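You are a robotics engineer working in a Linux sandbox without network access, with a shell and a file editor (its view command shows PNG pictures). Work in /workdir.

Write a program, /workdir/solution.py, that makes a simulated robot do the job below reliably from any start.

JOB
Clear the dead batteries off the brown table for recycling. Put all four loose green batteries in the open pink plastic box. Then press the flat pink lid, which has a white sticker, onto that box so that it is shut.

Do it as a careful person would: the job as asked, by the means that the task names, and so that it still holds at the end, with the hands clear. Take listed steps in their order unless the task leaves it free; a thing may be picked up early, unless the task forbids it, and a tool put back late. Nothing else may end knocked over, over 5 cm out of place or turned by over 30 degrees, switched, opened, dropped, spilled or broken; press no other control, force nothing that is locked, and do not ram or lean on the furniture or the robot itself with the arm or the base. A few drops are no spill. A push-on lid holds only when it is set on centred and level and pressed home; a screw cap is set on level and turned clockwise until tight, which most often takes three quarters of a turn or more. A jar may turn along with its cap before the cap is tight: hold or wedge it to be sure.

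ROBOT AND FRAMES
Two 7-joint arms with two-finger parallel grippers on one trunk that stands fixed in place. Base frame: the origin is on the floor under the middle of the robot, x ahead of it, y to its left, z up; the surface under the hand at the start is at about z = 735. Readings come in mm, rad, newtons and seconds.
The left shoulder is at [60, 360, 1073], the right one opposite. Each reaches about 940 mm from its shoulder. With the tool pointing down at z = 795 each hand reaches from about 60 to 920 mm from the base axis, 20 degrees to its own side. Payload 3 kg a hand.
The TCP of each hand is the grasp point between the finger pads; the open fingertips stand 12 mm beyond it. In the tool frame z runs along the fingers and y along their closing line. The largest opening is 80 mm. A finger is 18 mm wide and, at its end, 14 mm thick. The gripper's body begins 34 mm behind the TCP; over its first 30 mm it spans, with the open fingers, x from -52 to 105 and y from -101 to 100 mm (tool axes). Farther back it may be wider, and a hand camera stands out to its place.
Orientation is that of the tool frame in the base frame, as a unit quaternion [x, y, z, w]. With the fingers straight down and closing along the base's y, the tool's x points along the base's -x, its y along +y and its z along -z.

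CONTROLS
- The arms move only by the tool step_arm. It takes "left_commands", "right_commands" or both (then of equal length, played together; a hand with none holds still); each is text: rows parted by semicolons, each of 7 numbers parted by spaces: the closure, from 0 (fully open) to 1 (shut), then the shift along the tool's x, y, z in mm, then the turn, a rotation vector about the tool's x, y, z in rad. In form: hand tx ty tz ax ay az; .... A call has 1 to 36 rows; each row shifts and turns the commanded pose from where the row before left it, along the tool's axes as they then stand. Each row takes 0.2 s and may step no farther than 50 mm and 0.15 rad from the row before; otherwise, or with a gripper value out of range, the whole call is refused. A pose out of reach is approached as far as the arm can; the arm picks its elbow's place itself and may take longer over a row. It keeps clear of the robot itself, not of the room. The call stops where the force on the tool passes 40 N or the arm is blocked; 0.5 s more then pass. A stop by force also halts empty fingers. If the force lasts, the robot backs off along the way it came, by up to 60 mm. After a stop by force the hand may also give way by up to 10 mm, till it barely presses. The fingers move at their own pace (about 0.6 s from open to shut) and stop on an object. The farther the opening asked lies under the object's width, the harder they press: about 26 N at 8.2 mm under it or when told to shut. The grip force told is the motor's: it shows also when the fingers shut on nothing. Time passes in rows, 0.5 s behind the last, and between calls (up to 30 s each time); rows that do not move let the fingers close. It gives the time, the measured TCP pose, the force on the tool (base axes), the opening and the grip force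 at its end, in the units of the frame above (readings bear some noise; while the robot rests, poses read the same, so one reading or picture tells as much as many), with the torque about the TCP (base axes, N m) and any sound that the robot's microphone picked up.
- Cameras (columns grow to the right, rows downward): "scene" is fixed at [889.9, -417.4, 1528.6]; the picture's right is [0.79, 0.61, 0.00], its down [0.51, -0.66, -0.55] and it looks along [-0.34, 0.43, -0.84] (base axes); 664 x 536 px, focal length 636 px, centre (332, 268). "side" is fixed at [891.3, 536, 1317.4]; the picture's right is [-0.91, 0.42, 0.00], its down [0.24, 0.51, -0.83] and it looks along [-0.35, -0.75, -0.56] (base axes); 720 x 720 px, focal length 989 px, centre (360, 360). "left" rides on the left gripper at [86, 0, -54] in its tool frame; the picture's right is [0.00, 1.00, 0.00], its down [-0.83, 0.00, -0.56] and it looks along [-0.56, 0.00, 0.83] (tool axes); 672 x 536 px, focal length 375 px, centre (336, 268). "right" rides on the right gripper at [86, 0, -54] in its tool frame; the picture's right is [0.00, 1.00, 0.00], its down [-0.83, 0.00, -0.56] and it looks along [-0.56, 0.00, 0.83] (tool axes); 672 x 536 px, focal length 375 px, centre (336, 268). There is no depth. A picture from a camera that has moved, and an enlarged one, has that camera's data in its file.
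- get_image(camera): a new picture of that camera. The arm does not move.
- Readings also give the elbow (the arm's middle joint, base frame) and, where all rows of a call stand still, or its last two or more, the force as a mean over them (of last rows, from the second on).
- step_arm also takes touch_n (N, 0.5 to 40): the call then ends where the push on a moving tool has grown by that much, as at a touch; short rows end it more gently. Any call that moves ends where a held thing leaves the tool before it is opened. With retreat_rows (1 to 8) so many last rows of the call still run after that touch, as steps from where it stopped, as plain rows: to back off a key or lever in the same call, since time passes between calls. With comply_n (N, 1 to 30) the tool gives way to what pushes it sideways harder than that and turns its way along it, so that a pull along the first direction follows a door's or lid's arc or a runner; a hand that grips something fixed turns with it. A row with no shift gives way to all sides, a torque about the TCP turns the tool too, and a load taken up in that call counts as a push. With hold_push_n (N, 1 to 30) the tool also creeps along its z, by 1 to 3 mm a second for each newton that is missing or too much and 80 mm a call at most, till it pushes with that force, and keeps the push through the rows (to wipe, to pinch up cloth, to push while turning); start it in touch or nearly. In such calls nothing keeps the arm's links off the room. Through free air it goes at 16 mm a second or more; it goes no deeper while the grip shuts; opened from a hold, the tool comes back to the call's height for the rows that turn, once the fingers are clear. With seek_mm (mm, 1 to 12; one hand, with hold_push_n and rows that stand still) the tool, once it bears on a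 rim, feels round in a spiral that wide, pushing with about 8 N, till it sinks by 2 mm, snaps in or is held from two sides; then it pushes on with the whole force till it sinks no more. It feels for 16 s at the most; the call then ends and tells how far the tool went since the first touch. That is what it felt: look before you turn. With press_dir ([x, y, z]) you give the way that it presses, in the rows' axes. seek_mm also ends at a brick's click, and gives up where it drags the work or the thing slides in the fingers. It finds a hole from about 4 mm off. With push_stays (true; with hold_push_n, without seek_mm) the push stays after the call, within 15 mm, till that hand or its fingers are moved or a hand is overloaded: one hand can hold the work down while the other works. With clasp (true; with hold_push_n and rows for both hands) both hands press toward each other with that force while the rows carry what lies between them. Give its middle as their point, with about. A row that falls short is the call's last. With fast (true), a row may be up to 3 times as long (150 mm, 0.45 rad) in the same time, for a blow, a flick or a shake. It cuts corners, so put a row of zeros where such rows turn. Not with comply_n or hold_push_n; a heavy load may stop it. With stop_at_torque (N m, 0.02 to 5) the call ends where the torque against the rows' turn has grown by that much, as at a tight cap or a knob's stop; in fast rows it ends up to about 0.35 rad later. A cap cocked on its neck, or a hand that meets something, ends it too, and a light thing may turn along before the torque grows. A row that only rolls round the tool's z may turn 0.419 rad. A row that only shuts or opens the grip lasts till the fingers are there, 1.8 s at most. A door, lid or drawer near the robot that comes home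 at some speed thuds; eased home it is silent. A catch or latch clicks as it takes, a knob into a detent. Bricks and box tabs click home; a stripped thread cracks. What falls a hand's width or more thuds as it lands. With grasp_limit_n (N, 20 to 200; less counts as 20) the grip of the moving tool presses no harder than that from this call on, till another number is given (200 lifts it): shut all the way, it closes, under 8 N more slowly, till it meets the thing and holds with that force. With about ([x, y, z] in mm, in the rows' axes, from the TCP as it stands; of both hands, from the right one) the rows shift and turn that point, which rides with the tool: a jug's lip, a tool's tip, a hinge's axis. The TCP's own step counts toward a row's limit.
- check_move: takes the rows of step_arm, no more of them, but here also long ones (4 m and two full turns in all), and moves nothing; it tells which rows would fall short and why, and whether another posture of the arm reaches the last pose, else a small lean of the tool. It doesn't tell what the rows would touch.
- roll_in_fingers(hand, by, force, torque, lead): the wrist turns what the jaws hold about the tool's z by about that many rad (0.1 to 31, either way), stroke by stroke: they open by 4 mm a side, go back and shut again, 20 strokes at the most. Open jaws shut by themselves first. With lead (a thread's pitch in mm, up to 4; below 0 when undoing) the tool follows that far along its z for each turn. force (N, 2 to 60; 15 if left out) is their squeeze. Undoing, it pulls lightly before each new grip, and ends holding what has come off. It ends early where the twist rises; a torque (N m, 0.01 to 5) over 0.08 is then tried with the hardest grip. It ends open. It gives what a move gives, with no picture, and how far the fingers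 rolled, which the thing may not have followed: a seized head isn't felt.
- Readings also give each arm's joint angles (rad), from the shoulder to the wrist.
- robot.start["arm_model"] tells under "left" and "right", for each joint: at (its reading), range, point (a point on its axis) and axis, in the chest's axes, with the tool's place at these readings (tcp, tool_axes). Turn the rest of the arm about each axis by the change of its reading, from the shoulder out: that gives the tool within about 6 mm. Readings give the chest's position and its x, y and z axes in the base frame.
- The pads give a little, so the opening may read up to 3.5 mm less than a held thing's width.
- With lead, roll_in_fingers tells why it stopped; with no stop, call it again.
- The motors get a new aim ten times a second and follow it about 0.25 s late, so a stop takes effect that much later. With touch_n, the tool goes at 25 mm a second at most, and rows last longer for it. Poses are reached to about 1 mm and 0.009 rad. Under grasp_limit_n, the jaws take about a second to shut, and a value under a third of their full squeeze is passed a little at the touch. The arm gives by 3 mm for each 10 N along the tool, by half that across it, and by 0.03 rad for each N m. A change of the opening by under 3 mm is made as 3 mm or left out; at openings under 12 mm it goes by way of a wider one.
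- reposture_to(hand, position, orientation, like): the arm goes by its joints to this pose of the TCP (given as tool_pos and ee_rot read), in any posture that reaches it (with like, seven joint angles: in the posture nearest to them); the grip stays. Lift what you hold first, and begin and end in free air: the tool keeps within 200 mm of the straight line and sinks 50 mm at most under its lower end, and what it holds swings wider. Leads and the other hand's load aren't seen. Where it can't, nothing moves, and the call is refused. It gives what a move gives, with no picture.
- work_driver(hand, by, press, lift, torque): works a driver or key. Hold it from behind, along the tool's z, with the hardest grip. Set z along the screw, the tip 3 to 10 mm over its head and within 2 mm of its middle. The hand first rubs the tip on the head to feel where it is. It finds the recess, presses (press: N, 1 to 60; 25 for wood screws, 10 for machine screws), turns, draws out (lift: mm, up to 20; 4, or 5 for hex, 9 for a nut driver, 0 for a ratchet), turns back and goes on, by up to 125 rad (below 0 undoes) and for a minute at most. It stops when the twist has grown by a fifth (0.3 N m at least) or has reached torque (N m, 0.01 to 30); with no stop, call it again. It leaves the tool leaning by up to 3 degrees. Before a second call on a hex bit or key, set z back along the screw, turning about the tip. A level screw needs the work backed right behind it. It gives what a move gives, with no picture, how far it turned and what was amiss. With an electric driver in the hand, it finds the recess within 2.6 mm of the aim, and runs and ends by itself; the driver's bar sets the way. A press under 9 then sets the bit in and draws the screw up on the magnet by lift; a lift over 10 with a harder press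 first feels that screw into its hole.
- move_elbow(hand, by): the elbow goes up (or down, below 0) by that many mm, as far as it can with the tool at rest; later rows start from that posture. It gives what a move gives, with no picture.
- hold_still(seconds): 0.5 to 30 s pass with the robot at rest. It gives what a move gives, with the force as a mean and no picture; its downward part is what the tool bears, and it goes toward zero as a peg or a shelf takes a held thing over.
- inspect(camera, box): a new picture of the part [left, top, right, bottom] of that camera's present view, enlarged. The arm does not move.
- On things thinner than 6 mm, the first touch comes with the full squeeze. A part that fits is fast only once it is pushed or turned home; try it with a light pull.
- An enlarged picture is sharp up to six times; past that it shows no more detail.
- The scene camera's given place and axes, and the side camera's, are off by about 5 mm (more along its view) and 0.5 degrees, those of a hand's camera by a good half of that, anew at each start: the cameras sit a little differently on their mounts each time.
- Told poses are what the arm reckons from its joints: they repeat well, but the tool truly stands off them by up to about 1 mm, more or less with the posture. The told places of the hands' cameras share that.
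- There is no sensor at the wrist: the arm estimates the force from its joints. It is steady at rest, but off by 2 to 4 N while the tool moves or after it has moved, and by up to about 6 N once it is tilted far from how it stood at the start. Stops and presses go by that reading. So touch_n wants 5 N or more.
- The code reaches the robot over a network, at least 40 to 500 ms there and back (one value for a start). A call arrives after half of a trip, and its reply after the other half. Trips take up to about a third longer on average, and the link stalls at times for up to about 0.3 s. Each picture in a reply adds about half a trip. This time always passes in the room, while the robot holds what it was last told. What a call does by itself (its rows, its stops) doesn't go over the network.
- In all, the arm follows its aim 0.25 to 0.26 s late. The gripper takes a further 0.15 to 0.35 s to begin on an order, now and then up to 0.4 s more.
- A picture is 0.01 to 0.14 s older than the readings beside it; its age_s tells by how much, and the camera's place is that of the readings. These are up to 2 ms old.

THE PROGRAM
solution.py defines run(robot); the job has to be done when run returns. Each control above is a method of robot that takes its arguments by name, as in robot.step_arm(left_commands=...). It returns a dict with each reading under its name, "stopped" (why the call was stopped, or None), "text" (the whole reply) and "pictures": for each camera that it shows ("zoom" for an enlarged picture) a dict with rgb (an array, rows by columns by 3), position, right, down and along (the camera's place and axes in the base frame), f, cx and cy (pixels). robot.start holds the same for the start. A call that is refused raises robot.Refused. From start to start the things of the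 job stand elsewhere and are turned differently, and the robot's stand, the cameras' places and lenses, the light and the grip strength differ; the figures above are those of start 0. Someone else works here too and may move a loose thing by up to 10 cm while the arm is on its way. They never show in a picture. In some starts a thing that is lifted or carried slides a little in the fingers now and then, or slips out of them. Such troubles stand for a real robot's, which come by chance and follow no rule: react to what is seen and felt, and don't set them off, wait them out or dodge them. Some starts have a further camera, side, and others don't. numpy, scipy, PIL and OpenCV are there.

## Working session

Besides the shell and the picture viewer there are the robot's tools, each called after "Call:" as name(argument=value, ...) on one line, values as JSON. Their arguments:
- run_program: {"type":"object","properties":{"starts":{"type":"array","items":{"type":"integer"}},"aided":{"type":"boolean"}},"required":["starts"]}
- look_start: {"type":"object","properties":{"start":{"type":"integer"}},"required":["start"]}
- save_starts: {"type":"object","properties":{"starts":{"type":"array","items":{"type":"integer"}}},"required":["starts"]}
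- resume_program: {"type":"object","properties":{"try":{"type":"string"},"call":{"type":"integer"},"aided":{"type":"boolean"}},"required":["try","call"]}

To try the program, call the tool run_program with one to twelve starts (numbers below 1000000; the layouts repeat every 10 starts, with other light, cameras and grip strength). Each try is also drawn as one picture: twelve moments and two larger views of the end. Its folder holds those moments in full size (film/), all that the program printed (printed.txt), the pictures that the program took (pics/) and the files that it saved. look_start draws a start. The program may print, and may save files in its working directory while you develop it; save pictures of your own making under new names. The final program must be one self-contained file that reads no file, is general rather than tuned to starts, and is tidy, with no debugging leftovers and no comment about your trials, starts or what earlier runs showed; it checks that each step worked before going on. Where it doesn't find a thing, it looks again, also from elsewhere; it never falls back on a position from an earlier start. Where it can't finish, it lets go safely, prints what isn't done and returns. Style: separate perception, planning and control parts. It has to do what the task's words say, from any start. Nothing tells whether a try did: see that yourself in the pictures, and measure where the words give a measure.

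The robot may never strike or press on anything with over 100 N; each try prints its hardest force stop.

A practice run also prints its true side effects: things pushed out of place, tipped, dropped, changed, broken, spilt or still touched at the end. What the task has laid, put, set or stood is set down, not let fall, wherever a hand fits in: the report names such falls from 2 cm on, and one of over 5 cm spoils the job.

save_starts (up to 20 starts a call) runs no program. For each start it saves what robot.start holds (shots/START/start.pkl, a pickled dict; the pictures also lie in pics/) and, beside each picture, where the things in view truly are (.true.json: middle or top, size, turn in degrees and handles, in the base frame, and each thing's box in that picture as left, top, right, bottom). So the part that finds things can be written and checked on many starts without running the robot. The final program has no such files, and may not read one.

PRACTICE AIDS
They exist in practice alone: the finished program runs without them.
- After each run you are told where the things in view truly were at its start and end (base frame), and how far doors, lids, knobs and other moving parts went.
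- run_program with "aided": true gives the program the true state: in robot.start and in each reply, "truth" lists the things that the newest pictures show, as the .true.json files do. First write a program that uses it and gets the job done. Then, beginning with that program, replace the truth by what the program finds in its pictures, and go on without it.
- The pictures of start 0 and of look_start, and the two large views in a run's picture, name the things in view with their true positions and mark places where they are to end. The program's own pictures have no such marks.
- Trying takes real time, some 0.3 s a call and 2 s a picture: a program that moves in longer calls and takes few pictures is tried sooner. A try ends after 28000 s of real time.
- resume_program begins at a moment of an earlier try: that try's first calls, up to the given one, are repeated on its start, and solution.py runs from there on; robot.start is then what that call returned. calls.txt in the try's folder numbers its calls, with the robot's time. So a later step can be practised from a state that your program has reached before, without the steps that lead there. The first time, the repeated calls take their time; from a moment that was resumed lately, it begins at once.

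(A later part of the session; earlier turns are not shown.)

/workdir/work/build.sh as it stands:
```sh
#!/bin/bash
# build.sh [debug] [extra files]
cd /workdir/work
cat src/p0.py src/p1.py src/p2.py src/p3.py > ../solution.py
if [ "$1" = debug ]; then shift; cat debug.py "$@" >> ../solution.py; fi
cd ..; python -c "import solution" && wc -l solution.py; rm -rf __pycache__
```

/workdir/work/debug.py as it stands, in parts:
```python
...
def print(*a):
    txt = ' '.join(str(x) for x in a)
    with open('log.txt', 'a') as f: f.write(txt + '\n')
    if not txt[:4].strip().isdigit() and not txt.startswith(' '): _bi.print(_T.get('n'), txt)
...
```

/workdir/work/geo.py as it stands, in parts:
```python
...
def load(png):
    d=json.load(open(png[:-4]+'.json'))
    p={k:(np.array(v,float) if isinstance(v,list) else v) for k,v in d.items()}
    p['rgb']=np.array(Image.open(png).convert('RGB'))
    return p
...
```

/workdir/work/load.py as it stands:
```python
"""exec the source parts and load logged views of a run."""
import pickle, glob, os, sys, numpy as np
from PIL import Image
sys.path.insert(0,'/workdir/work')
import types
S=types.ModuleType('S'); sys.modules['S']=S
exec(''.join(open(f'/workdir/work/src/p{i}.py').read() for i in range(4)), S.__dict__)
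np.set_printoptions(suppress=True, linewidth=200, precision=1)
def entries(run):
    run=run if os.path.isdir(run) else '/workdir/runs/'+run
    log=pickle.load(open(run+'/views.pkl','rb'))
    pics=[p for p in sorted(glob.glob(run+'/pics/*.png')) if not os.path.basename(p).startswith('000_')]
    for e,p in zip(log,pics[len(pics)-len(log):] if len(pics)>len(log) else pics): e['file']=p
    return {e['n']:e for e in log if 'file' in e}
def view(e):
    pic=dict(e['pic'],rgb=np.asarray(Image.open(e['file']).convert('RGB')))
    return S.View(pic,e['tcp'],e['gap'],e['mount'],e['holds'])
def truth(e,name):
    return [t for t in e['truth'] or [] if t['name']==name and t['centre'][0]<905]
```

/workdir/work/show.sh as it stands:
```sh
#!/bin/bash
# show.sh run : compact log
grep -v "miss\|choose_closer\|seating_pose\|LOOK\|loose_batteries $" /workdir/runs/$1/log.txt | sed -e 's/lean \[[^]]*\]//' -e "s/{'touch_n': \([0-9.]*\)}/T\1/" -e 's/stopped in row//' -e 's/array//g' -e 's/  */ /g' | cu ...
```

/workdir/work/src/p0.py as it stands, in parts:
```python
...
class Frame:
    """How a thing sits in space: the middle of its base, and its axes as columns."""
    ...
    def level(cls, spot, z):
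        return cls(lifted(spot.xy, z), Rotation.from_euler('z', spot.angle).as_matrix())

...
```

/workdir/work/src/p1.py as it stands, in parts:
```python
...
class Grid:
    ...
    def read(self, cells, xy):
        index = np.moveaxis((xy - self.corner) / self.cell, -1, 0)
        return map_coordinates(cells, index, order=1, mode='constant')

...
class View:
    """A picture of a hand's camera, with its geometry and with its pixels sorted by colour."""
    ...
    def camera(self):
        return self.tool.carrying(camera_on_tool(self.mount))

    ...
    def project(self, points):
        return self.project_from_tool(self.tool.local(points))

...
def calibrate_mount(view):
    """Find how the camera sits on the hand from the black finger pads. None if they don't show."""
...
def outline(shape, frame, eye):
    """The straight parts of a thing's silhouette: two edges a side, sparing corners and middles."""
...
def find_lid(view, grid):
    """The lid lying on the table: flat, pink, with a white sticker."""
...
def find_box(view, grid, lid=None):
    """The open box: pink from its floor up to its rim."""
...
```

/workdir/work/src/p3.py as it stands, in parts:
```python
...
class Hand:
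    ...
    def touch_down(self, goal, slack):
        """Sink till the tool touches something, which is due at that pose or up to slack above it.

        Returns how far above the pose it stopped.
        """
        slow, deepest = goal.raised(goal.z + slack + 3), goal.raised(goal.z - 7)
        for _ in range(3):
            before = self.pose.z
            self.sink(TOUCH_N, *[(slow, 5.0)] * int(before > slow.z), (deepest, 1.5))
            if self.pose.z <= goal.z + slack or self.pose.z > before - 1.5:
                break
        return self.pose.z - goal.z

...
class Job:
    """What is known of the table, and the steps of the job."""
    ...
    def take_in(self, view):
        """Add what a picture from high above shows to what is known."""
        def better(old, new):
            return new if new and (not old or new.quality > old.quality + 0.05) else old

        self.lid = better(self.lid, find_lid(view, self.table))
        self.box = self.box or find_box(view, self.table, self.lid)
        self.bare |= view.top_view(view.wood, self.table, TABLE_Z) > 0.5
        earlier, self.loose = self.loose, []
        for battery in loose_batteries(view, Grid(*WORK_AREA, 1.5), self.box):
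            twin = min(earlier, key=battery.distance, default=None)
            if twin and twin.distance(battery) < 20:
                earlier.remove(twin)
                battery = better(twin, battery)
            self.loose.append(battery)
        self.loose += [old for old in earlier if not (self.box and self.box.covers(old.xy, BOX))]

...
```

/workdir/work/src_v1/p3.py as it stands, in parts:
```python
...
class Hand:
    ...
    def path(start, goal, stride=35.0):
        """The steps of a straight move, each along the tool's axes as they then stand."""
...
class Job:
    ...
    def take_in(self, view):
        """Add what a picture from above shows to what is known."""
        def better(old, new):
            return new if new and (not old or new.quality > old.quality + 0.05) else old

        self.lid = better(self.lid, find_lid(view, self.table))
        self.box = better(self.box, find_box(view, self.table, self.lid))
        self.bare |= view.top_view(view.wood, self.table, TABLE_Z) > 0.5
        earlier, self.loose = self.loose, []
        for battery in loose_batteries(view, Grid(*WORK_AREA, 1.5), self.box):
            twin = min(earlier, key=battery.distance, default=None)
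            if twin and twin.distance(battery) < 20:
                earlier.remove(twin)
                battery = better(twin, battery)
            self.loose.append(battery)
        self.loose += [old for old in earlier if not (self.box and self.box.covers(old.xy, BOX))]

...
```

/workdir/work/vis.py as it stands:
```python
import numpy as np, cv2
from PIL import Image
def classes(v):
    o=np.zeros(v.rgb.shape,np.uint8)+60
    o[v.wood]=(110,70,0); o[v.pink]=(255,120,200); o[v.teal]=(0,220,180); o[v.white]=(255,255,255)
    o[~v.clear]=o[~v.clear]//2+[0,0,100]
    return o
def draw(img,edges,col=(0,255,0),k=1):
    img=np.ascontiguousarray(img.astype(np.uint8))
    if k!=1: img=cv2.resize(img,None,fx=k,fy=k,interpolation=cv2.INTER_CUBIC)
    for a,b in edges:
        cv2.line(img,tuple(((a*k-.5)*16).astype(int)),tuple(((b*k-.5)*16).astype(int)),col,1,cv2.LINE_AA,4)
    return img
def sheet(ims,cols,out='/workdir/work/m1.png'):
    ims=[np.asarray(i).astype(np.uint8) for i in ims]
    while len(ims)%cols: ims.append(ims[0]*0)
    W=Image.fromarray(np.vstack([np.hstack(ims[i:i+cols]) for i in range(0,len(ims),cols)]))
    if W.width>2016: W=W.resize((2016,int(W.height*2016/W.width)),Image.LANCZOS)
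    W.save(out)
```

```bash
cd /workdir/work; python - <<'E'
s=open('src/p3.py').read()
s=s.replace("(deepest, 1.5))","(deepest, 1.1))")
open('src/p3.py','w').write(s)
E
./build.sh debug; ls ../shots/0 ../shots/0/pics; python - <<'E'
import pickle,json
d=pickle.load(open('/workdir/shots/0/start.pkl','rb')); print(d.keys()); 
import glob
print(open(glob.glob('/workdir/shots/0/pics/*left.true.json')[0]).read()[:500])
E
```

```text
1568 solution.py
../shots/0:
pics
start.pkl

../shots/0/pics:
000_left.json
000_left.png
000_left.true.json
000_right.json
000_right.png
000_right.true.json
000_scene.json
000_scene.png
000_scene.true.json
000_side.json
000_side.png
000_side.true.json
dict_keys(['stopped', 'text', 'clock', 'left_tool_pos', 'left_ee_rot', 'left_ft_force', 'left_moment', 'left_finger_gap', 'left_gripper_force', 'left_joint angles', 'left_elbow', 'right_tool_pos', 'right_ee_rot', 'right_ft_force', 'right_moment', 'right_finger_gap', 'right_gripper_force', 'right_joint angles', 'right_elbow', 'chest position', 'chest axes', 'pictures', 'arm_model'])
{"time_s": 0.0, "things": [{"name": "battery", "centre": [646.0, -209.0, 742.0], "size": [14.0, 14.0, 50.0], "yaw": -70.0, "tilt": 90, "foot_top_z": [734.0, 750.0]}, {"name": "plastic box", "centre": [756.0, -105.0, 751.0], "size": [122.0, 66.0, 32.0], "yaw": 170.0, "tilt": 0, "foot_top_z": [735.0, 767.0], "box": [0, 269, 70, 378]}, {"name": "battery", "centre": [641.0, 76.0, 742.0], "size": [14.0, 14.0, 50.0], "yaw": -20.0, "tilt": 90, "foot_top_z": [734.0, 750.0], "box": [138, 206, 200, 238]},
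```

Call:
save_starts(starts=[100,101,102,103,104,105,106,107,108,109,110,111,112,113,114,115,116,117,118,119])

```text
shots/100: start.pkl, pics/000_scene.true.json, pics/000_right.true.json, pics/000_left.true.json, pics/000_side.true.json
shots/101: start.pkl, pics/000_scene.true.json, pics/000_right.true.json, pics/000_left.true.json, pics/000_side.true.json
shots/102: start.pkl, pics/000_scene.true.json, pics/000_right.true.json, pics/000_left.true.json, pics/000_side.true.json
shots/103: start.pkl, pics/000_scene.true.json, pics/000_right.true.json, pics/000_left.true.json, pics/000_side.true.json
shots/104: start.pkl, pics/000_scene.true.json, pics/000_right.true.json, pics/000_left.true.json, pics/000_side.true.json
shots/105: start.pkl, pics/000_scene.true.json, pics/000_right.true.json, pics/000_left.true.json, pics/000_side.true.json
shots/106: start.pkl, pics/000_scene.true.json, pics/000_right.true.json, pics/000_left.true.json, pics/000_side.true.json
shots/107: start.pkl, pics/000_scene.true.json, pics/000_right.true.json, pics/000_left.true.json, pics/000_side.true.json
shots/108: start.pkl, pics/000_scene.true.json, pics/000_right.true.json, pics/000_left.true.json, pics/000_side.true.json
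shots/109: start.pkl, pics/000_scene.true.json, pics/000_right.true.json, pics/000_left.true.json, pics/000_side.true.json
shots/110: start.pkl, pics/000_scene.true.json, pics/000_right.true.json, pics/000_left.true.json, pics/000_side.true.json
shots/111: start.pkl, pics/000_scene.true.json, pics/000_right.true.json, pics/000_left.true.json, pics/000_side.true.json
shots/112: start.pkl, pics/000_scene.true.json, pics/000_right.true.json, pics/000_left.true.json, pics/000_side.true.json
shots/113: start.pkl, pics/000_scene.true.json, pics/000_right.true.json, pics/000_left.true.json, pics/000_side.true.json
shots/114: start.pkl, pics/000_scene.true.json, pics/000_right.true.json, pics/000_left.true.json, pics/000_side.true.json
shots/115: start.pkl, pics/000_scene.true.json, pics/000_right.true.json, pics/000_left.true.json, pics/000_side.true.json
shots/116: start.pkl, pics/000_scene.true.json, pics/000_right.true.json, pics/000_left.true.json, pics/000_side.true.json
shots/117: start.pkl, pics/000_scene.true.json, pics/000_right.true.json, pics/000_left.true.json, pics/000_side.true.json
shots/118: start.pkl, pics/000_scene.true.json, pics/000_right.true.json, pics/000_left.true.json, pics/000_side.true.json
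shots/119: start.pkl, pics/000_scene.true.json, pics/000_right.true.json, pics/000_left.true.json, pics/000_side.true.json
```

Call:
save_starts(starts=[120,121,122,123,124,125,126,127,128,129,130,131,132,133,134,135,136,137,138,139])

```text
shots/120: start.pkl, pics/000_scene.true.json, pics/000_right.true.json, pics/000_left.true.json, pics/000_side.true.json
shots/121: start.pkl, pics/000_scene.true.json, pics/000_right.true.json, pics/000_left.true.json, pics/000_side.true.json
shots/122: start.pkl, pics/000_scene.true.json, pics/000_right.true.json, pics/000_left.true.json, pics/000_side.true.json
shots/123: start.pkl, pics/000_scene.true.json, pics/000_right.true.json, pics/000_left.true.json, pics/000_side.true.json
shots/124: start.pkl, pics/000_scene.true.json, pics/000_right.true.json, pics/000_left.true.json, pics/000_side.true.json
shots/125: start.pkl, pics/000_scene.true.json, pics/000_right.true.json, pics/000_left.true.json, pics/000_side.true.json
shots/126: start.pkl, pics/000_scene.true.json, pics/000_right.true.json, pics/000_left.true.json, pics/000_side.true.json
shots/127: start.pkl, pics/000_scene.true.json, pics/000_right.true.json, pics/000_left.true.json, pics/000_side.true.json
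shots/128: start.pkl, pics/000_scene.true.json, pics/000_right.true.json, pics/000_left.true.json, pics/000_side.true.json
shots/129: start.pkl, pics/000_scene.true.json, pics/000_right.true.json, pics/000_left.true.json, pics/000_side.true.json
shots/130: start.pkl, pics/000_scene.true.json, pics/000_right.true.json, pics/000_left.true.json, pics/000_side.true.json
shots/131: start.pkl, pics/000_scene.true.json, pics/000_right.true.json, pics/000_left.true.json, pics/000_side.true.json
shots/132: start.pkl, pics/000_scene.true.json, pics/000_right.true.json, pics/000_left.true.json, pics/000_side.true.json
shots/133: start.pkl, pics/000_scene.true.json, pics/000_right.true.json, pics/000_left.true.json, pics/000_side.true.json
shots/134: start.pkl, pics/000_scene.true.json, pics/000_right.true.json, pics/000_left.true.json, pics/000_side.true.json
shots/135: start.pkl, pics/000_scene.true.json, pics/000_right.true.json, pics/000_left.true.json, pics/000_side.true.json
shots/136: start.pkl, pics/000_scene.true.json, pics/000_right.true.json, pics/000_left.true.json, pics/000_side.true.json
shots/137: start.pkl, pics/000_scene.true.json, pics/000_right.true.json, pics/000_left.true.json, pics/000_side.true.json
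shots/138: start.pkl, pics/000_scene.true.json, pics/000_right.true.json, pics/000_left.true.json, pics/000_side.true.json
shots/139: start.pkl, pics/000_scene.true.json, pics/000_right.true.json, pics/000_left.true.json, pics/000_side.true.json
```

Call:
save_starts(starts=[140,141,142,143,144,145,146,147,148,149,150,151,152,153,154,155,156,157,158,159])

```text
shots/140: start.pkl, pics/000_scene.true.json, pics/000_right.true.json, pics/000_left.true.json, pics/000_side.true.json
shots/141: start.pkl, pics/000_scene.true.json, pics/000_right.true.json, pics/000_left.true.json, pics/000_side.true.json
shots/142: start.pkl, pics/000_scene.true.json, pics/000_right.true.json, pics/000_left.true.json, pics/000_side.true.json
shots/143: start.pkl, pics/000_scene.true.json, pics/000_right.true.json, pics/000_left.true.json, pics/000_side.true.json
shots/144: start.pkl, pics/000_scene.true.json, pics/000_right.true.json, pics/000_left.true.json, pics/000_side.true.json
shots/145: start.pkl, pics/000_scene.true.json, pics/000_right.true.json, pics/000_left.true.json, pics/000_side.true.json
shots/146: start.pkl, pics/000_scene.true.json, pics/000_right.true.json, pics/000_left.true.json, pics/000_side.true.json
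shots/147: start.pkl, pics/000_scene.true.json, pics/000_right.true.json, pics/000_left.true.json, pics/000_side.true.json
shots/148: start.pkl, pics/000_scene.true.json, pics/000_right.true.json, pics/000_left.true.json, pics/000_side.true.json
shots/149: start.pkl, pics/000_scene.true.json, pics/000_right.true.json, pics/000_left.true.json, pics/000_side.true.json
shots/150: start.pkl, pics/000_scene.true.json, pics/000_right.true.json, pics/000_left.true.json, pics/000_side.true.json
shots/151: start.pkl, pics/000_scene.true.json, pics/000_right.true.json, pics/000_left.true.json, pics/000_side.true.json
shots/152: start.pkl, pics/000_scene.true.json, pics/000_right.true.json, pics/000_left.true.json, pics/000_side.true.json
shots/153: start.pkl, pics/000_scene.true.json, pics/000_right.true.json, pics/000_left.true.json, pics/000_side.true.json
shots/154: start.pkl, pics/000_scene.true.json, pics/000_right.true.json, pics/000_left.true.json, pics/000_side.true.json
shots/155: start.pkl, pics/000_scene.true.json, pics/000_right.true.json, pics/000_left.true.json, pics/000_side.true.json
shots/156: start.pkl, pics/000_scene.true.json, pics/000_right.true.json, pics/000_left.true.json, pics/000_side.true.json
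shots/157: start.pkl, pics/000_scene.true.json, pics/000_right.true.json, pics/000_left.true.json, pics/000_side.true.json
shots/158: start.pkl, pics/000_scene.true.json, pics/000_right.true.json, pics/000_left.true.json, pics/000_side.true.json
shots/159: start.pkl, pics/000_scene.true.json, pics/000_right.true.json, pics/000_left.true.json, pics/000_side.true.json
```

```bash
cd /workdir/work; cat > t17.py <<'E'
"""perception on the saved start pictures: both hands together"""
from load import *
import json, math, sys
class Fake: pass
lo,hi=int(sys.argv[1]),int(sys.argv[2])
stats=[]
for n in range(lo,hi):
    if not os.path.exists(f'/workdir/shots/{n}'): continue
    d=pickle.load(open(f'/workdir/shots/{n}/start.pkl','rb'))
    rob=Fake(); rob.start=d; job=S.Job(rob)
    T=[]; notes=[]
    for h in ('left','right'):
        v=S.View(d['pictures'][h],np.array(d[h+'_tool_pos']),d[h+'_finger_gap'],np.zeros(6))
        m=S.calibrate_mount(v)
        if m is None: notes.append(h+' no mount')
        else: v.mount=m
        job.take_in(v)
        stats.append((n,h,np.median(v.rgb[v.wood&v.clear],axis=0), np.median(v.rgb[v.pink&v.clear],axis=0) if (v.pink&v.clear).any() else None))
    T=json.load(open(f'/workdir/shots/{n}/pics/000_scene.true.json'))['things']
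    for c in ('left','right'):
        for t in json.load(open(f'/workdir/shots/{n}/pics/000_{c}.true.json'))['things']:
            if not any(t['centre']==u['centre'] for u in T): T.append(t)
    def near(s,name): return min(np.linalg.norm(s.xy-t['centre'][:2]) for t in T if t['name']==name)
    for s,name in ((job.box,'plastic box'),(job.lid,'box lid')):
        if s is None: notes.append('no '+name)
        elif near(s,name)>12: notes.append('%s off %.0f'%(name,near(s,name)))
    errs=[near(b,'battery') for b in job.loose]
    if len(errs)!=4 or max(errs)>10: notes.append('batteries %s'%np.round(errs))
    if notes: print(n,notes)
W=np.array([s[2] for s in stats]); 
for k,name in ((W[:,0],'R'),(W[:,1]/W[:,0]*100,'G/R'),(W[:,2]/W[:,0]*100,'B/R')):
    o=np.argsort(k); print(name,[(stats[i][0],stats[i][1][0],round(float(k[i]))) for i in list(o[:3])+list(o[-3:])])
E
time python t17.py 100 160
```

```text
102 ['batteries [3. 2. 1.]']
103 ['batteries [1. 1. 2.]']
108 ['batteries [1. 3.]']
111 ['batteries [1. 1.]']
113 ['batteries [1. 3. 0.]']
121 ['batteries [4. 1. 2.]']
122 ['batteries [1. 1. 1.]']
123 ['plastic box off 13']
127 ['plastic box off 38', 'batteries [1. 2.]']
152 ['batteries [1. 1. 2.]']
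156 ['batteries [1. 4. 4.]']
158 ['batteries [2. 1. 1.]']
R [(145, 'r', 53), (147, 'r', 60), (123, 'l', 76), (142, 'l', 137), (141, 'l', 137), (134, 'l', 142)]
G/R [(100, 'r', 69), (122, 'r', 70), (134, 'r', 70), (149, 'r', 83), (146, 'l', 84), (149, 'l', 85)]
B/R [(147, 'r', 15), (145, 'r', 15), (122, 'r', 17), (116, 'l', 31), (149, 'l', 31), (146, 'l', 32)]
real	1m36.166s
user	1m33.617s
sys	0m2.386s
```

```bash
cd /workdir/work; cat > t18.py <<'E'
from load import *
import vis
ims=[]
for n in (123,127):
    d=pickle.load(open(f'/workdir/shots/{n}/start.pkl','rb'))
    class F: start=d
    job=S.Job(F)
    for h in ('left','right'):
        v=S.View(d['pictures'][h],np.array(d[h+'_tool_pos']),d[h+'_finger_gap'],np.zeros(6))
        v.mount=S.calibrate_mount(v)
        lid=S.find_lid(v,job.table); box=S.find_box(v,job.table,lid)
        print(n,h,d[h+'_tool_pos'],lid,box)
        im=v.rgb
        if box: im=vis.draw(im,v.project(S.outline(S.BOX,S.Frame.level(box,735),v.camera.base)))
        ims.append(im)
vis.sheet(ims,2)
E
python t18.py
```

```text
123 left [544.5, 272.8, 1024.3] Spot(xy=array([724.7, 101.3]), angle=1.5764620897064878, quality=np.float64(0.9895833333333333)) Spot(xy=array([815.4, 119.9]), angle=1.5092110685484736, quality=np.float64(1.0))
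123 right [596.4, -204.0, 1036.7] Spot(xy=array([727.6,  96.8]), angle=1.5667886483984361, quality=np.float64(1.0)) Spot(xy=array([822.3, 112.1]), angle=1.5144486292410688, quality=np.float64(1.0))
127 left [585.6, 323.9, 1001.0] Spot(xy=array([679.3, 201.6]), angle=1.5769665086916187, quality=np.float64(1.0)) Spot(xy=array([669.8,  18.9]), angle=2.193784622998179, quality=np.float64(0.7166666666666667))
127 right [620.8, -245.6, 1037.9] None Spot(xy=array([630.8,  21.7]), angle=0.6372071042454233, quality=np.float64(1.0))
```

View /workdir/work/m1.png

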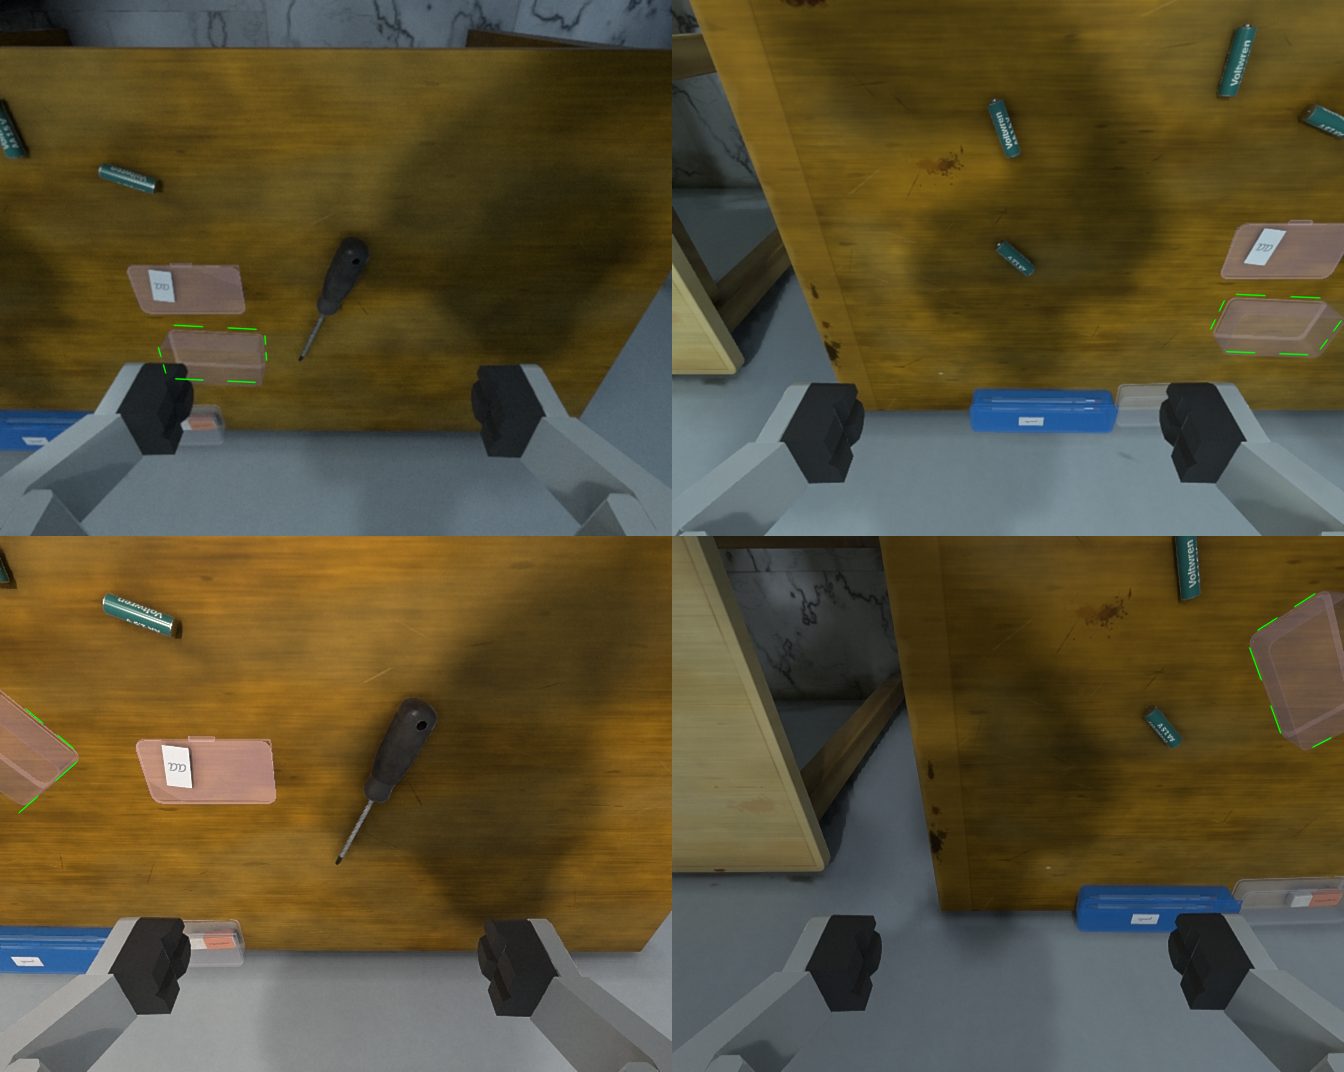

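```bash
cd /workdir/work; python - <<'E'
s=open('src/p3.py').read()
s=s.replace("self.box = self.box or find_box(view, self.table, self.lid)","self.box = better(self.box, find_box(view, self.table, self.lid))")
open('src/p3.py','w').write(s)
E
./build.sh debug
cat > summ.py <<'E'
"""summary of a batch's logs: worst perception errors and odd events"""
import sys,glob,re,numpy as np
for run in sorted(glob.glob('/workdir/runs/%s_*'%sys.argv[1])):
    L=open(run+'/log.txt').read().splitlines(); z=1000; out=[]; worst={}
    for l in L:
        m=re.match(r' *\d+ +[\d.]+s \w+ +n\d+ +\[ *(\S+) +(\S+) +(\S+?) *\]',l)
        if m: z=float(m.group(3))
        k=l.split()[0] if l.split() else ''
        if k in('find_box','find_lid','box_under_lid','find_hold','calibrate_mount'):
            if l.strip().endswith('None') and (z<900 or k=='calibrate_mount'): out.append(k+':None')
            m=re.search(r'q([\d.]+)\) err\[(\S+) (\S+) (\S+)d',l)
            if m and z<900:
                w=worst.setdefault(k,[1,0]); w[1]=max(w[1],np.hypot(float(m.group(2)),float(m.group(3))))
                if k!='find_hold': w[0]=min(w[0],float(m.group(1)))
        if k=='batteries_in_box':
            a,b=l.split('TRUE')
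            if a.count('/q')!=b.count(' z'): out.append('count %d/%d'%(a.count('/q'),b.count(' z')))
        if 'passed its limit' in l: out.append('FORCE')
        if 'T30' in l or "'touch_n': 30" in l: out.append('press30')
    last=[l for l in L if 'find_lid_by_box' in l]
    print(run.split('start')[1],' '.join('%s q%.2f e%.1f'%(k[-6:],*w) for k,w in worst.items()),out,'final:',last and re.sub(r'array|  +','',last[-1].split('by_box')[1].split('TRUE')[0]))
E
python summ.py 022
```

```text
1568 solution.py
40 nd_box q1.00 e0.9 nd_lid q1.00 e0.4 d_hold q1.00 e0.9 er_lid q0.98 e0.8 ['FORCE'] final:  (([ 759.7, -104.8,766.1]), ([-10.3,-0.1,-0.3])) 
41 nd_box q0.91 e1.0 nd_lid q0.90 e0.7 d_hold q1.00 e1.1 er_lid q0.98 e0.4 [] final:  (([ 789.3, -184.2,766.1]), ([14.3, -0.2, -0.2])) 
42 nd_box q1.00 e1.1 nd_lid q0.91 e0.2 d_hold q1.00 e0.8 er_lid q0.79 e0.6 [] final:  (([581.2, -19.9, 766.3]), ([87.1,0.8, -0.4])) 
43 nd_box q1.00 e0.9 nd_lid q0.92 e1.0 d_hold q1.00 e1.6 er_lid q0.80 e0.5 [] final:  (([828.9, 118.6, 767. ]), ([87.1,1.4, -0.4])) 
44 nd_box q1.00 e1.2 nd_lid q0.97 e0.9 d_hold q1.00 e1.6 er_lid q0.78 e1.3 [] final:  (([606.2, -71.6, 766.2]), ([156.8,0.9,-0.1])) 
45 nd_box q1.00 e1.1 nd_lid q0.91 e0.6 d_hold q1.00 e0.5 er_lid q0.80 e0.4 [] final:  (([662.1,32.9, 766.5]), ([123.1,0.9,-0.3])) 
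46 nd_box q1.00 e0.6 nd_lid q0.91 e0.9 d_hold q1.00 e1.3 er_lid q0.79 e0.7 [] final:  (([617.5, -88.1, 765.9]), ([-180. ,0.6,-0.5])) 
47 nd_box q0.91 e1.1 nd_lid q0.91 e0.2 d_hold q1.00 e0.9 er_lid q0.77 e0.7 [] final:  (([629.9,19.4, 766.3]), ([-143.4,0.9,-0.1])) 
48 nd_box q1.00 e1.1 nd_lid q0.92 e0.9 d_hold q1.00 e1.2 er_lid q0.74 e1.1 [] final:  (([763.1,13.5, 766. ]), ([65.5,1.2, -0.4])) 
49 nd_box q0.96 e0.8 nd_lid q0.92 e1.0 d_hold q1.00 e1.7 er_lid q0.75 e1.2 [] final:  (([725. ,17.5, 766. ]), ([53.9,1.1, -1. ])) 
50 nd_box q1.00 e0.7 nd_lid q1.00 e0.3 d_hold q1.00 e0.8 er_lid q0.97 e0.0 [] final:  (([ 759.5, -105.1,765.9]), ([-9.9,0.7,0.1])) 
51 nd_box q0.75 e3.5 nd_lid q0.89 e1.6 d_hold q1.00 e1.6 er_lid q0.97 e1.7 ['find_hold:None'] final:  (([ 788.1, -185.1,767.5]), ([14.7, -0.3, -0.2])) 
```

Call:
run_program(starts=[145,147,134,149,146,122,100,141,123,128], aided=true)

```text
start 145: the program ran to its end; ended at 160 s after 94 calls; force stops 0; side effects: none; picture: runs/026_start145/film.png
truly, at the start (base frame, mm): battery middle [596.0, -109.0, 742.0], turned -70.0 degrees; plastic box middle [662.0, 33.0, 751.0], turned 123.0 degrees; battery middle [591.0, 176.0, 742.0], turned -20.0 degrees; battery middle [733.0, -98.0, 742.0], turned -45.0 degrees; battery middle [545.0, 80.0, 742.0], turned -90.0 degrees; cross screwdriver middle [750.0, 360.0, 750.0], turned -20.0 degrees; box lid middle [728.0, 200.0, 737.0], turned -90.0 degrees
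truly, at the end (base frame, mm): battery middle [670.0, 28.0, 746.0], turned -57.0 degrees; plastic box middle [666.0, 31.0, 751.0], turned 123.0 degrees; battery middle [685.0, 2.0, 746.0], turned -57.0 degrees; battery middle [651.0, 52.0, 746.0], turned -57.0 degrees; battery middle [693.0, -10.0, 746.0], turned 123.0 degrees; cross screwdriver middle [750.0, 360.0, 750.0], turned -20.0 degrees
94 Done.

start 147: the program ran to its end; ended at 156 s after 92 calls; force stops 0; side effects: none; picture: runs/026_start147/film.png
truly, at the start (base frame, mm): battery middle [547.0, -109.0, 742.0], turned -70.0 degrees; plastic box middle [632.0, 22.0, 751.0], turned -144.0 degrees; battery middle [541.0, 177.0, 742.0], turned -20.0 degrees; battery middle [683.0, -98.0, 742.0], turned -45.0 degrees; battery middle [495.0, 80.0, 742.0], turned -90.0 degrees; box lid middle [678.0, 200.0, 737.0], turned -90.0 degrees; cross screwdriver middle [700.0, 360.0, 750.0], turned -20.0 degrees
truly, at the end (base frame, mm): battery middle [617.0, 11.0, 746.0], turned 36.0 degrees; plastic box middle [632.0, 21.0, 751.0], turned -144.0 degrees; battery middle [592.0, -9.0, 746.0], turned -144.0 degrees; battery middle [653.0, 36.0, 746.0], turned 36.0 degrees; battery middle [602.0, 0.0, 746.0], turned -144.0 degrees; cross screwdriver middle [700.0, 360.0, 750.0], turned -20.0 degrees
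92 Done.

start 134: the program ran to its end; ended at 175 s after 112 calls; force stops 0; side effects: none; picture: runs/026_start134/film.png
truly, at the start (base frame, mm): battery middle [596.0, -159.0, 742.0], turned -70.0 degrees; plastic box middle [608.0, -73.0, 751.0], turned -23.0 degrees; battery middle [591.0, 126.0, 742.0], turned -20.0 degrees; battery middle [733.0, -148.0, 742.0], turned -45.0 degrees; battery middle [545.0, 30.0, 742.0], turned -90.0 degrees; box lid middle [728.0, 150.0, 737.0], turned -90.0 degrees; cross screwdriver middle [750.0, 310.0, 750.0], turned -20.0 degrees
truly, at the end (base frame, mm): battery middle [715.0, -32.0, 746.0], turned -23.0 degrees; plastic box middle [668.0, -12.0, 751.0], turned -23.0 degrees; battery middle [645.0, -2.0, 746.0], turned -24.0 degrees; battery middle [675.0, -15.0, 746.0], turned -23.0 degrees; battery middle [701.0, -26.0, 746.0], turned -23.0 degrees; cross screwdriver middle [750.0, 310.0, 750.0], turned -20.0 degrees
14 Looking again, because the box is not where it was.
112 Done.

start 149: the program ran to its end; ended at 179 s after 93 calls; force stops 0; side effects: none; picture: runs/026_start149/film.png
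truly, at the start (base frame, mm): battery middle [596.0, -159.0, 742.0], turned -70.0 degrees; plastic box middle [724.0, 17.0, 751.0], turned -126.0 degrees; battery middle [591.0, 126.0, 742.0], turned -20.0 degrees; battery middle [733.0, -148.0, 742.0], turned -45.0 degrees; battery middle [545.0, 30.0, 742.0], turned -90.0 degrees; box lid middle [728.0, 150.0, 737.0], turned -90.0 degrees; cross screwdriver middle [750.0, 310.0, 750.0], turned -20.0 degrees
truly, at the end (base frame, mm): battery middle [695.0, -24.0, 746.0], turned 54.0 degrees; plastic box middle [725.0, 17.0, 751.0], turned -126.0 degrees; battery middle [740.0, 38.0, 746.0], turned -127.0 degrees; battery middle [718.0, 8.0, 746.0], turned -126.0 degrees; battery middle [704.0, -13.0, 746.0], turned -126.0 degrees; cross screwdriver middle [750.0, 310.0, 750.0], turned -20.0 degrees
93 Done.

start 146: the program ran to its end; ended at 163 s after 95 calls; force stops 0; side effects: none; picture: runs/026_start146/film.png
truly, at the start (base frame, mm): battery middle [596.0, -159.0, 742.0], turned -70.0 degrees; plastic box middle [618.0, -88.0, 751.0], turned 0.0 degrees; battery middle [591.0, 126.0, 742.0], turned -20.0 degrees; battery middle [733.0, -148.0, 742.0], turned -45.0 degrees; battery middle [545.0, 30.0, 742.0], turned -90.0 degrees; box lid middle [728.0, 150.0, 737.0], turned -90.0 degrees; cross screwdriver middle [750.0, 310.0, 750.0], turned -20.0 degrees
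truly, at the end (base frame, mm): battery middle [567.0, -88.0, 746.0], turned 1.0 degrees; plastic box middle [617.0, -88.0, 751.0], turned 0.0 degrees; battery middle [644.0, -89.0, 746.0], turned 1.0 degrees; battery middle [611.0, -88.0, 746.0], turned 0.0 degrees; battery middle [582.0, -88.0, 746.0], turned 0.0 degrees; cross screwdriver middle [750.0, 310.0, 750.0], turned -20.0 degrees; box lid middle [617.0, -90.0, 768.0], turned 0.0 degrees
95 Done.

start 122: the program ran to its end; ended at 169 s after 93 calls; force stops 0; side effects: none; picture: runs/026_start122/film.png
truly, at the start (base frame, mm): battery middle [546.0, -159.0, 742.0], turned -70.0 degrees; plastic box middle [580.0, -23.0, 751.0], turned -94.0 degrees; battery middle [541.0, 126.0, 742.0], turned -20.0 degrees; battery middle [683.0, -148.0, 742.0], turned -45.0 degrees; battery middle [495.0, 30.0, 742.0], turned -90.0 degrees; box lid middle [678.0, 150.0, 737.0], turned -90.0 degrees; cross screwdriver middle [700.0, 310.0, 750.0], turned -20.0 degrees; box lid middle [926.0, 76.0, 763.0], turned -88.0 degrees; box lid middle [936.0, -106.0, 768.0], turned -91.0 degrees; eraser middle [928.0, 110.0, 745.0], turned -84.0 degrees; pencil middle [928.0, -106.0, 743.0], turned -91.0 degrees; plastic box middle [928.0, 76.0, 748.0], turned -88.0 degrees
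truly, at the end (base frame, mm): battery middle [577.0, -74.0, 746.0], turned -94.0 degrees; plastic box middle [581.0, -23.0, 751.0], turned -94.0 degrees; battery middle [581.0, 2.0, 746.0], turned -94.0 degrees; battery middle [580.0, -31.0, 746.0], turned -94.0 degrees; battery middle [577.0, -58.0, 746.0], turned -94.0 degrees; cross screwdriver middle [700.0, 310.0, 750.0], turned -20.0 degrees
93 Done.

start 100: the program ran to its end; ended at 235 s after 118 calls; force stops 0; side effects: none; picture: runs/026_start100/film.png
truly, at the start (base frame, mm): battery middle [647.0, -209.0, 742.0], turned -70.0 degrees; plastic box middle [756.0, -105.0, 751.0], turned 170.0 degrees; battery middle [641.0, 77.0, 742.0], turned -20.0 degrees; battery middle [783.0, -198.0, 742.0], turned -45.0 degrees; battery middle [595.0, -20.0, 742.0], turned -90.0 degrees; box lid middle [778.0, 100.0, 737.0], turned -90.0 degrees; cross screwdriver middle [800.0, 260.0, 750.0], turned -20.0 degrees
truly, at the end (base frame, mm): battery middle [807.0, -109.0, 746.0], turned 169.0 degrees; plastic box middle [757.0, -102.0, 751.0], turned 169.0 degrees; battery middle [778.0, -107.0, 746.0], turned 170.0 degrees; battery middle [731.0, -98.0, 746.0], turned -10.0 degrees; battery middle [793.0, -109.0, 746.0], turned 169.0 degrees
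95 Looking again, because something slipped out of the right hand.
118 Done.

start 141: the program ran to its end; ended at 175 s after 105 calls; force stops 0; side effects: none; picture: runs/026_start141/film.png
truly, at the start (base frame, mm): battery middle [546.0, -159.0, 742.0], turned -70.0 degrees; plastic box middle [787.0, -185.0, 751.0], turned -165.0 degrees; battery middle [541.0, 126.0, 742.0], turned -20.0 degrees; battery middle [683.0, -148.0, 742.0], turned -45.0 degrees; battery middle [495.0, 30.0, 742.0], turned -90.0 degrees; box lid middle [678.0, 150.0, 737.0], turned -90.0 degrees; cross screwdriver middle [700.0, 310.0, 750.0], turned -20.0 degrees
truly, at the end (base frame, mm): battery middle [739.0, -198.0, 746.0], turned 15.0 degrees; plastic box middle [788.0, -185.0, 751.0], turned -165.0 degrees; battery middle [814.0, -178.0, 746.0], turned 15.0 degrees; battery middle [784.0, -187.0, 746.0], turned 15.0 degrees; battery middle [753.0, -194.0, 746.0], turned 15.0 degrees; cross screwdriver middle [700.0, 310.0, 750.0], turned -20.0 degrees
105 Done.

start 123: the program ran to its end; ended at 294 s after 152 calls; force stops 0; side effects: none; picture: runs/026_start123/film.png
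truly, at the start (base frame, mm): battery middle [596.0, -209.0, 742.0], turned -70.0 degrees; plastic box middle [828.0, 118.0, 751.0], turned 87.0 degrees; battery middle [591.0, 76.0, 742.0], turned -20.0 degrees; battery middle [733.0, -198.0, 742.0], turned -45.0 degrees; battery middle [545.0, -20.0, 742.0], turned -90.0 degrees; cross screwdriver middle [750.0, 260.0, 750.0], turned -20.0 degrees; box lid middle [728.0, 100.0, 737.0], turned -90.0 degrees
truly, at the end (base frame, mm): battery middle [829.0, 101.0, 746.0], turned 87.0 degrees; plastic box middle [829.0, 117.0, 751.0], turned 87.0 degrees; battery middle [828.0, 66.0, 746.0], turned 87.0 degrees; battery middle [831.0, 142.0, 746.0], turned -94.0 degrees; battery middle [827.0, 83.0, 746.0], turned -93.0 degrees; cross screwdriver middle [750.0, 260.0, 750.0], turned -20.0 degrees
96 Looking again, because something slipped out of the left hand.
152 Done.

start 128: the program ran to its end; ended at 184 s after 103 calls; force stops 0; side effects: none; picture: runs/026_start128/film.png
truly, at the start (base frame, mm): battery middle [546.0, -159.0, 742.0], turned -70.0 degrees; plastic box middle [780.0, -6.0, 751.0], turned 65.0 degrees; battery middle [541.0, 126.0, 742.0], turned -20.0 degrees; battery middle [683.0, -148.0, 742.0], turned -45.0 degrees; battery middle [495.0, 30.0, 742.0], turned -90.0 degrees; cross screwdriver middle [700.0, 310.0, 750.0], turned -20.0 degrees; box lid middle [678.0, 150.0, 737.0], turned -90.0 degrees; eraser middle [928.0, 110.0, 745.0], turned -84.0 degrees; box lid middle [926.0, 76.0, 763.0], turned -88.0 degrees; plastic box middle [928.0, 76.0, 748.0], turned -88.0 degrees
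truly, at the end (base frame, mm): battery middle [753.0, -8.0, 746.0], turned 67.0 degrees; plastic box middle [761.0, 9.0, 751.0], turned 65.0 degrees; battery middle [741.0, -35.0, 746.0], turned -115.0 degrees; battery middle [772.0, 34.0, 746.0], turned -115.0 degrees; battery middle [746.0, -22.0, 746.0], turned -115.0 degrees; cross screwdriver middle [700.0, 310.0, 750.0], turned -20.0 degrees
103 Done.
```

```bash
cd /workdir/work; python summ.py 026 | cut -c1-110; ./show.sh 026_start134 130 | sed -n '/^ *12 /,/^ *20 /p'; ./show.sh 026_start123 150 | sed -n '/slipped/,$p' | grep "by_box\|plan_\|grip_lid\|snap"
```

```text
100 nd_box q1.00 e0.9 nd_lid q0.95 e1.6 d_hold q1.00 e0.9 er_lid q0.96 e0.2 [] final:  (([ 759. , -102.3,765.8
122 nd_box q1.00 e1.9 nd_lid q0.98 e0.1 d_hold q1.00 e1.1 er_lid q0.79 e0.6 [] final:  (([580.7, -21.7, 765.9]
123 nd_box q0.92 e1.3 nd_lid q0.72 e2.1 d_hold q1.00 e0.9 er_lid q0.76 e1.2 [] final:  (([828.9, 119.3, 766.6]
128 nd_box q1.00 e1.0 nd_lid q0.98 e0.6 d_hold q1.00 e1.1 er_lid q0.79 e1.7 [] final:  (([761.2,10.2, 765.7]),
134 nd_box q1.00 e1.0 nd_lid q0.91 e0.1 d_hold q1.00 e1.0 er_lid q0.85 e0.6 ['find_box:None'] final:  (([667. 
141 nd_box q1.00 e1.4 nd_lid q0.92 e0.3 d_hold q1.00 e0.8 er_lid q0.97 e1.2 [] final:  (([ 790.8, -185.3,765.8
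145 nd_box q1.00 e1.3 nd_lid q0.97 e0.3 d_hold q1.00 e0.9 er_lid q0.77 e0.6 [] final:  (([666. ,31.1, 766.1]),
146 nd_box q1.00 e0.8 nd_lid q0.91 e0.6 d_hold q1.00 e0.7 er_lid q0.75 e0.3 [] final:  None 
147 nd_box q1.00 e1.0 nd_lid q0.91 e0.3 d_hold q1.00 e0.4 er_lid q0.78 e0.5 [] final:  (([631.4,21. , 765.7]),
149 nd_box q0.97 e0.9 nd_lid q0.99 e0.9 d_hold q1.00 e0.6 er_lid q0.82 e0.6 [] final:  (([727. ,18.5, 766.9]),
 12 18.1s right n4 [ 596.8 -158. 792.1] yaw 19.8 gap 13.1/31N F [ 0.9 1.2 -0.5] 
 plan_slot [-26. -26.]
 13 20.3s right n8 [629.6 -82.1 791.9] yaw 67.4 gap 13.1/31N F [ 0. 1.8 -1.1] 
 INHAND [-0.2 -0.3 6.9] tilt 90
 find_box None
Looking again, because the box is not where it was.
 free_place [ 585. -180.]
 15 23.2s right n11 [ 584.7 -179.9 792.3] yaw 0.3 gap 13.1/32N F [ 0.6 0.2 -0.8] 
 16 27.2s right n24 [ 585.4 -180. 749.2] yaw -0.1 gap 13.1/31N F [ 2. -0.5 0.5] T6.0 17 (right hand): TOUCH 
 17 27.9s right n1 [ 585.3 -179.9 750.4] yaw -0.1 gap 13.1/32N F [ 1.5 0.4 -0.2] 
 18 29.1s right n1 [ 585.3 -179.9 750.4] yaw -0.1 gap 23.0/0N F [1.4 0.4 0. ] 
 19 30.4s right n4 [ 584.9 -179.8 802.5] yaw -0.1 gap 23.0/0N F [ 0.4 1.1 -0.2] 
 20 32.8s right n9 [ 519.5 -169.9 1049.7] yaw 0.0 gap 80.0/0N F [0.4 1.4 0.3] 
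 find_lid_by_box (([764.1, 109.3, 750.3]), ([ 87. , 0.2, -26.7])) TRUE [([763.0, 109.0, 753.0], -93.0, 25), ([829.0, 117.0, 751.0], 87.0, 0)]
 plan_rake (([792.1, 107.7]), 20, ([-25. , 1.4]))
 find_lid_by_box (([755. , 108. , 728.1]), ([88.8, 4. , -2.2])) TRUE [([757.0, 108.0, 737.0], -93.0, 1), ([829.0, 117.0, 751.0], 87.0, 0)]
 grip_lid xy [755.7 106.5] open 80 width 74 room -0.5 slide 0
 plan_drag [-33.8 12.3]
 find_lid_by_box (([728.8, 119.6, 733.4]), ([87.8, 0.3, -0.2])) TRUE [([728.0, 119.0, 737.0], -92.0, 1), ([829.0, 117.0, 751.0], 87.0, 0)]
 grip_lid xy [727.9 119.2] open 80 width 74 room 2.7 slide 0
146 283.8s left n15 [827.4 116.9 777.2] yaw -93.6 gap 73.0/18N F [-0.1 -2. 0.9] T18.0 14 (left hand): TOUCH ['heard: snap']
 find_lid_by_box (([828.9, 119.3, 766.6]), ([86.5, 1.1, -0.3])) TRUE [([827.0, 118.0, 768.0], -94.0, 0), ([829.0, 117.0, 751.0], 87.0, 0)]
```

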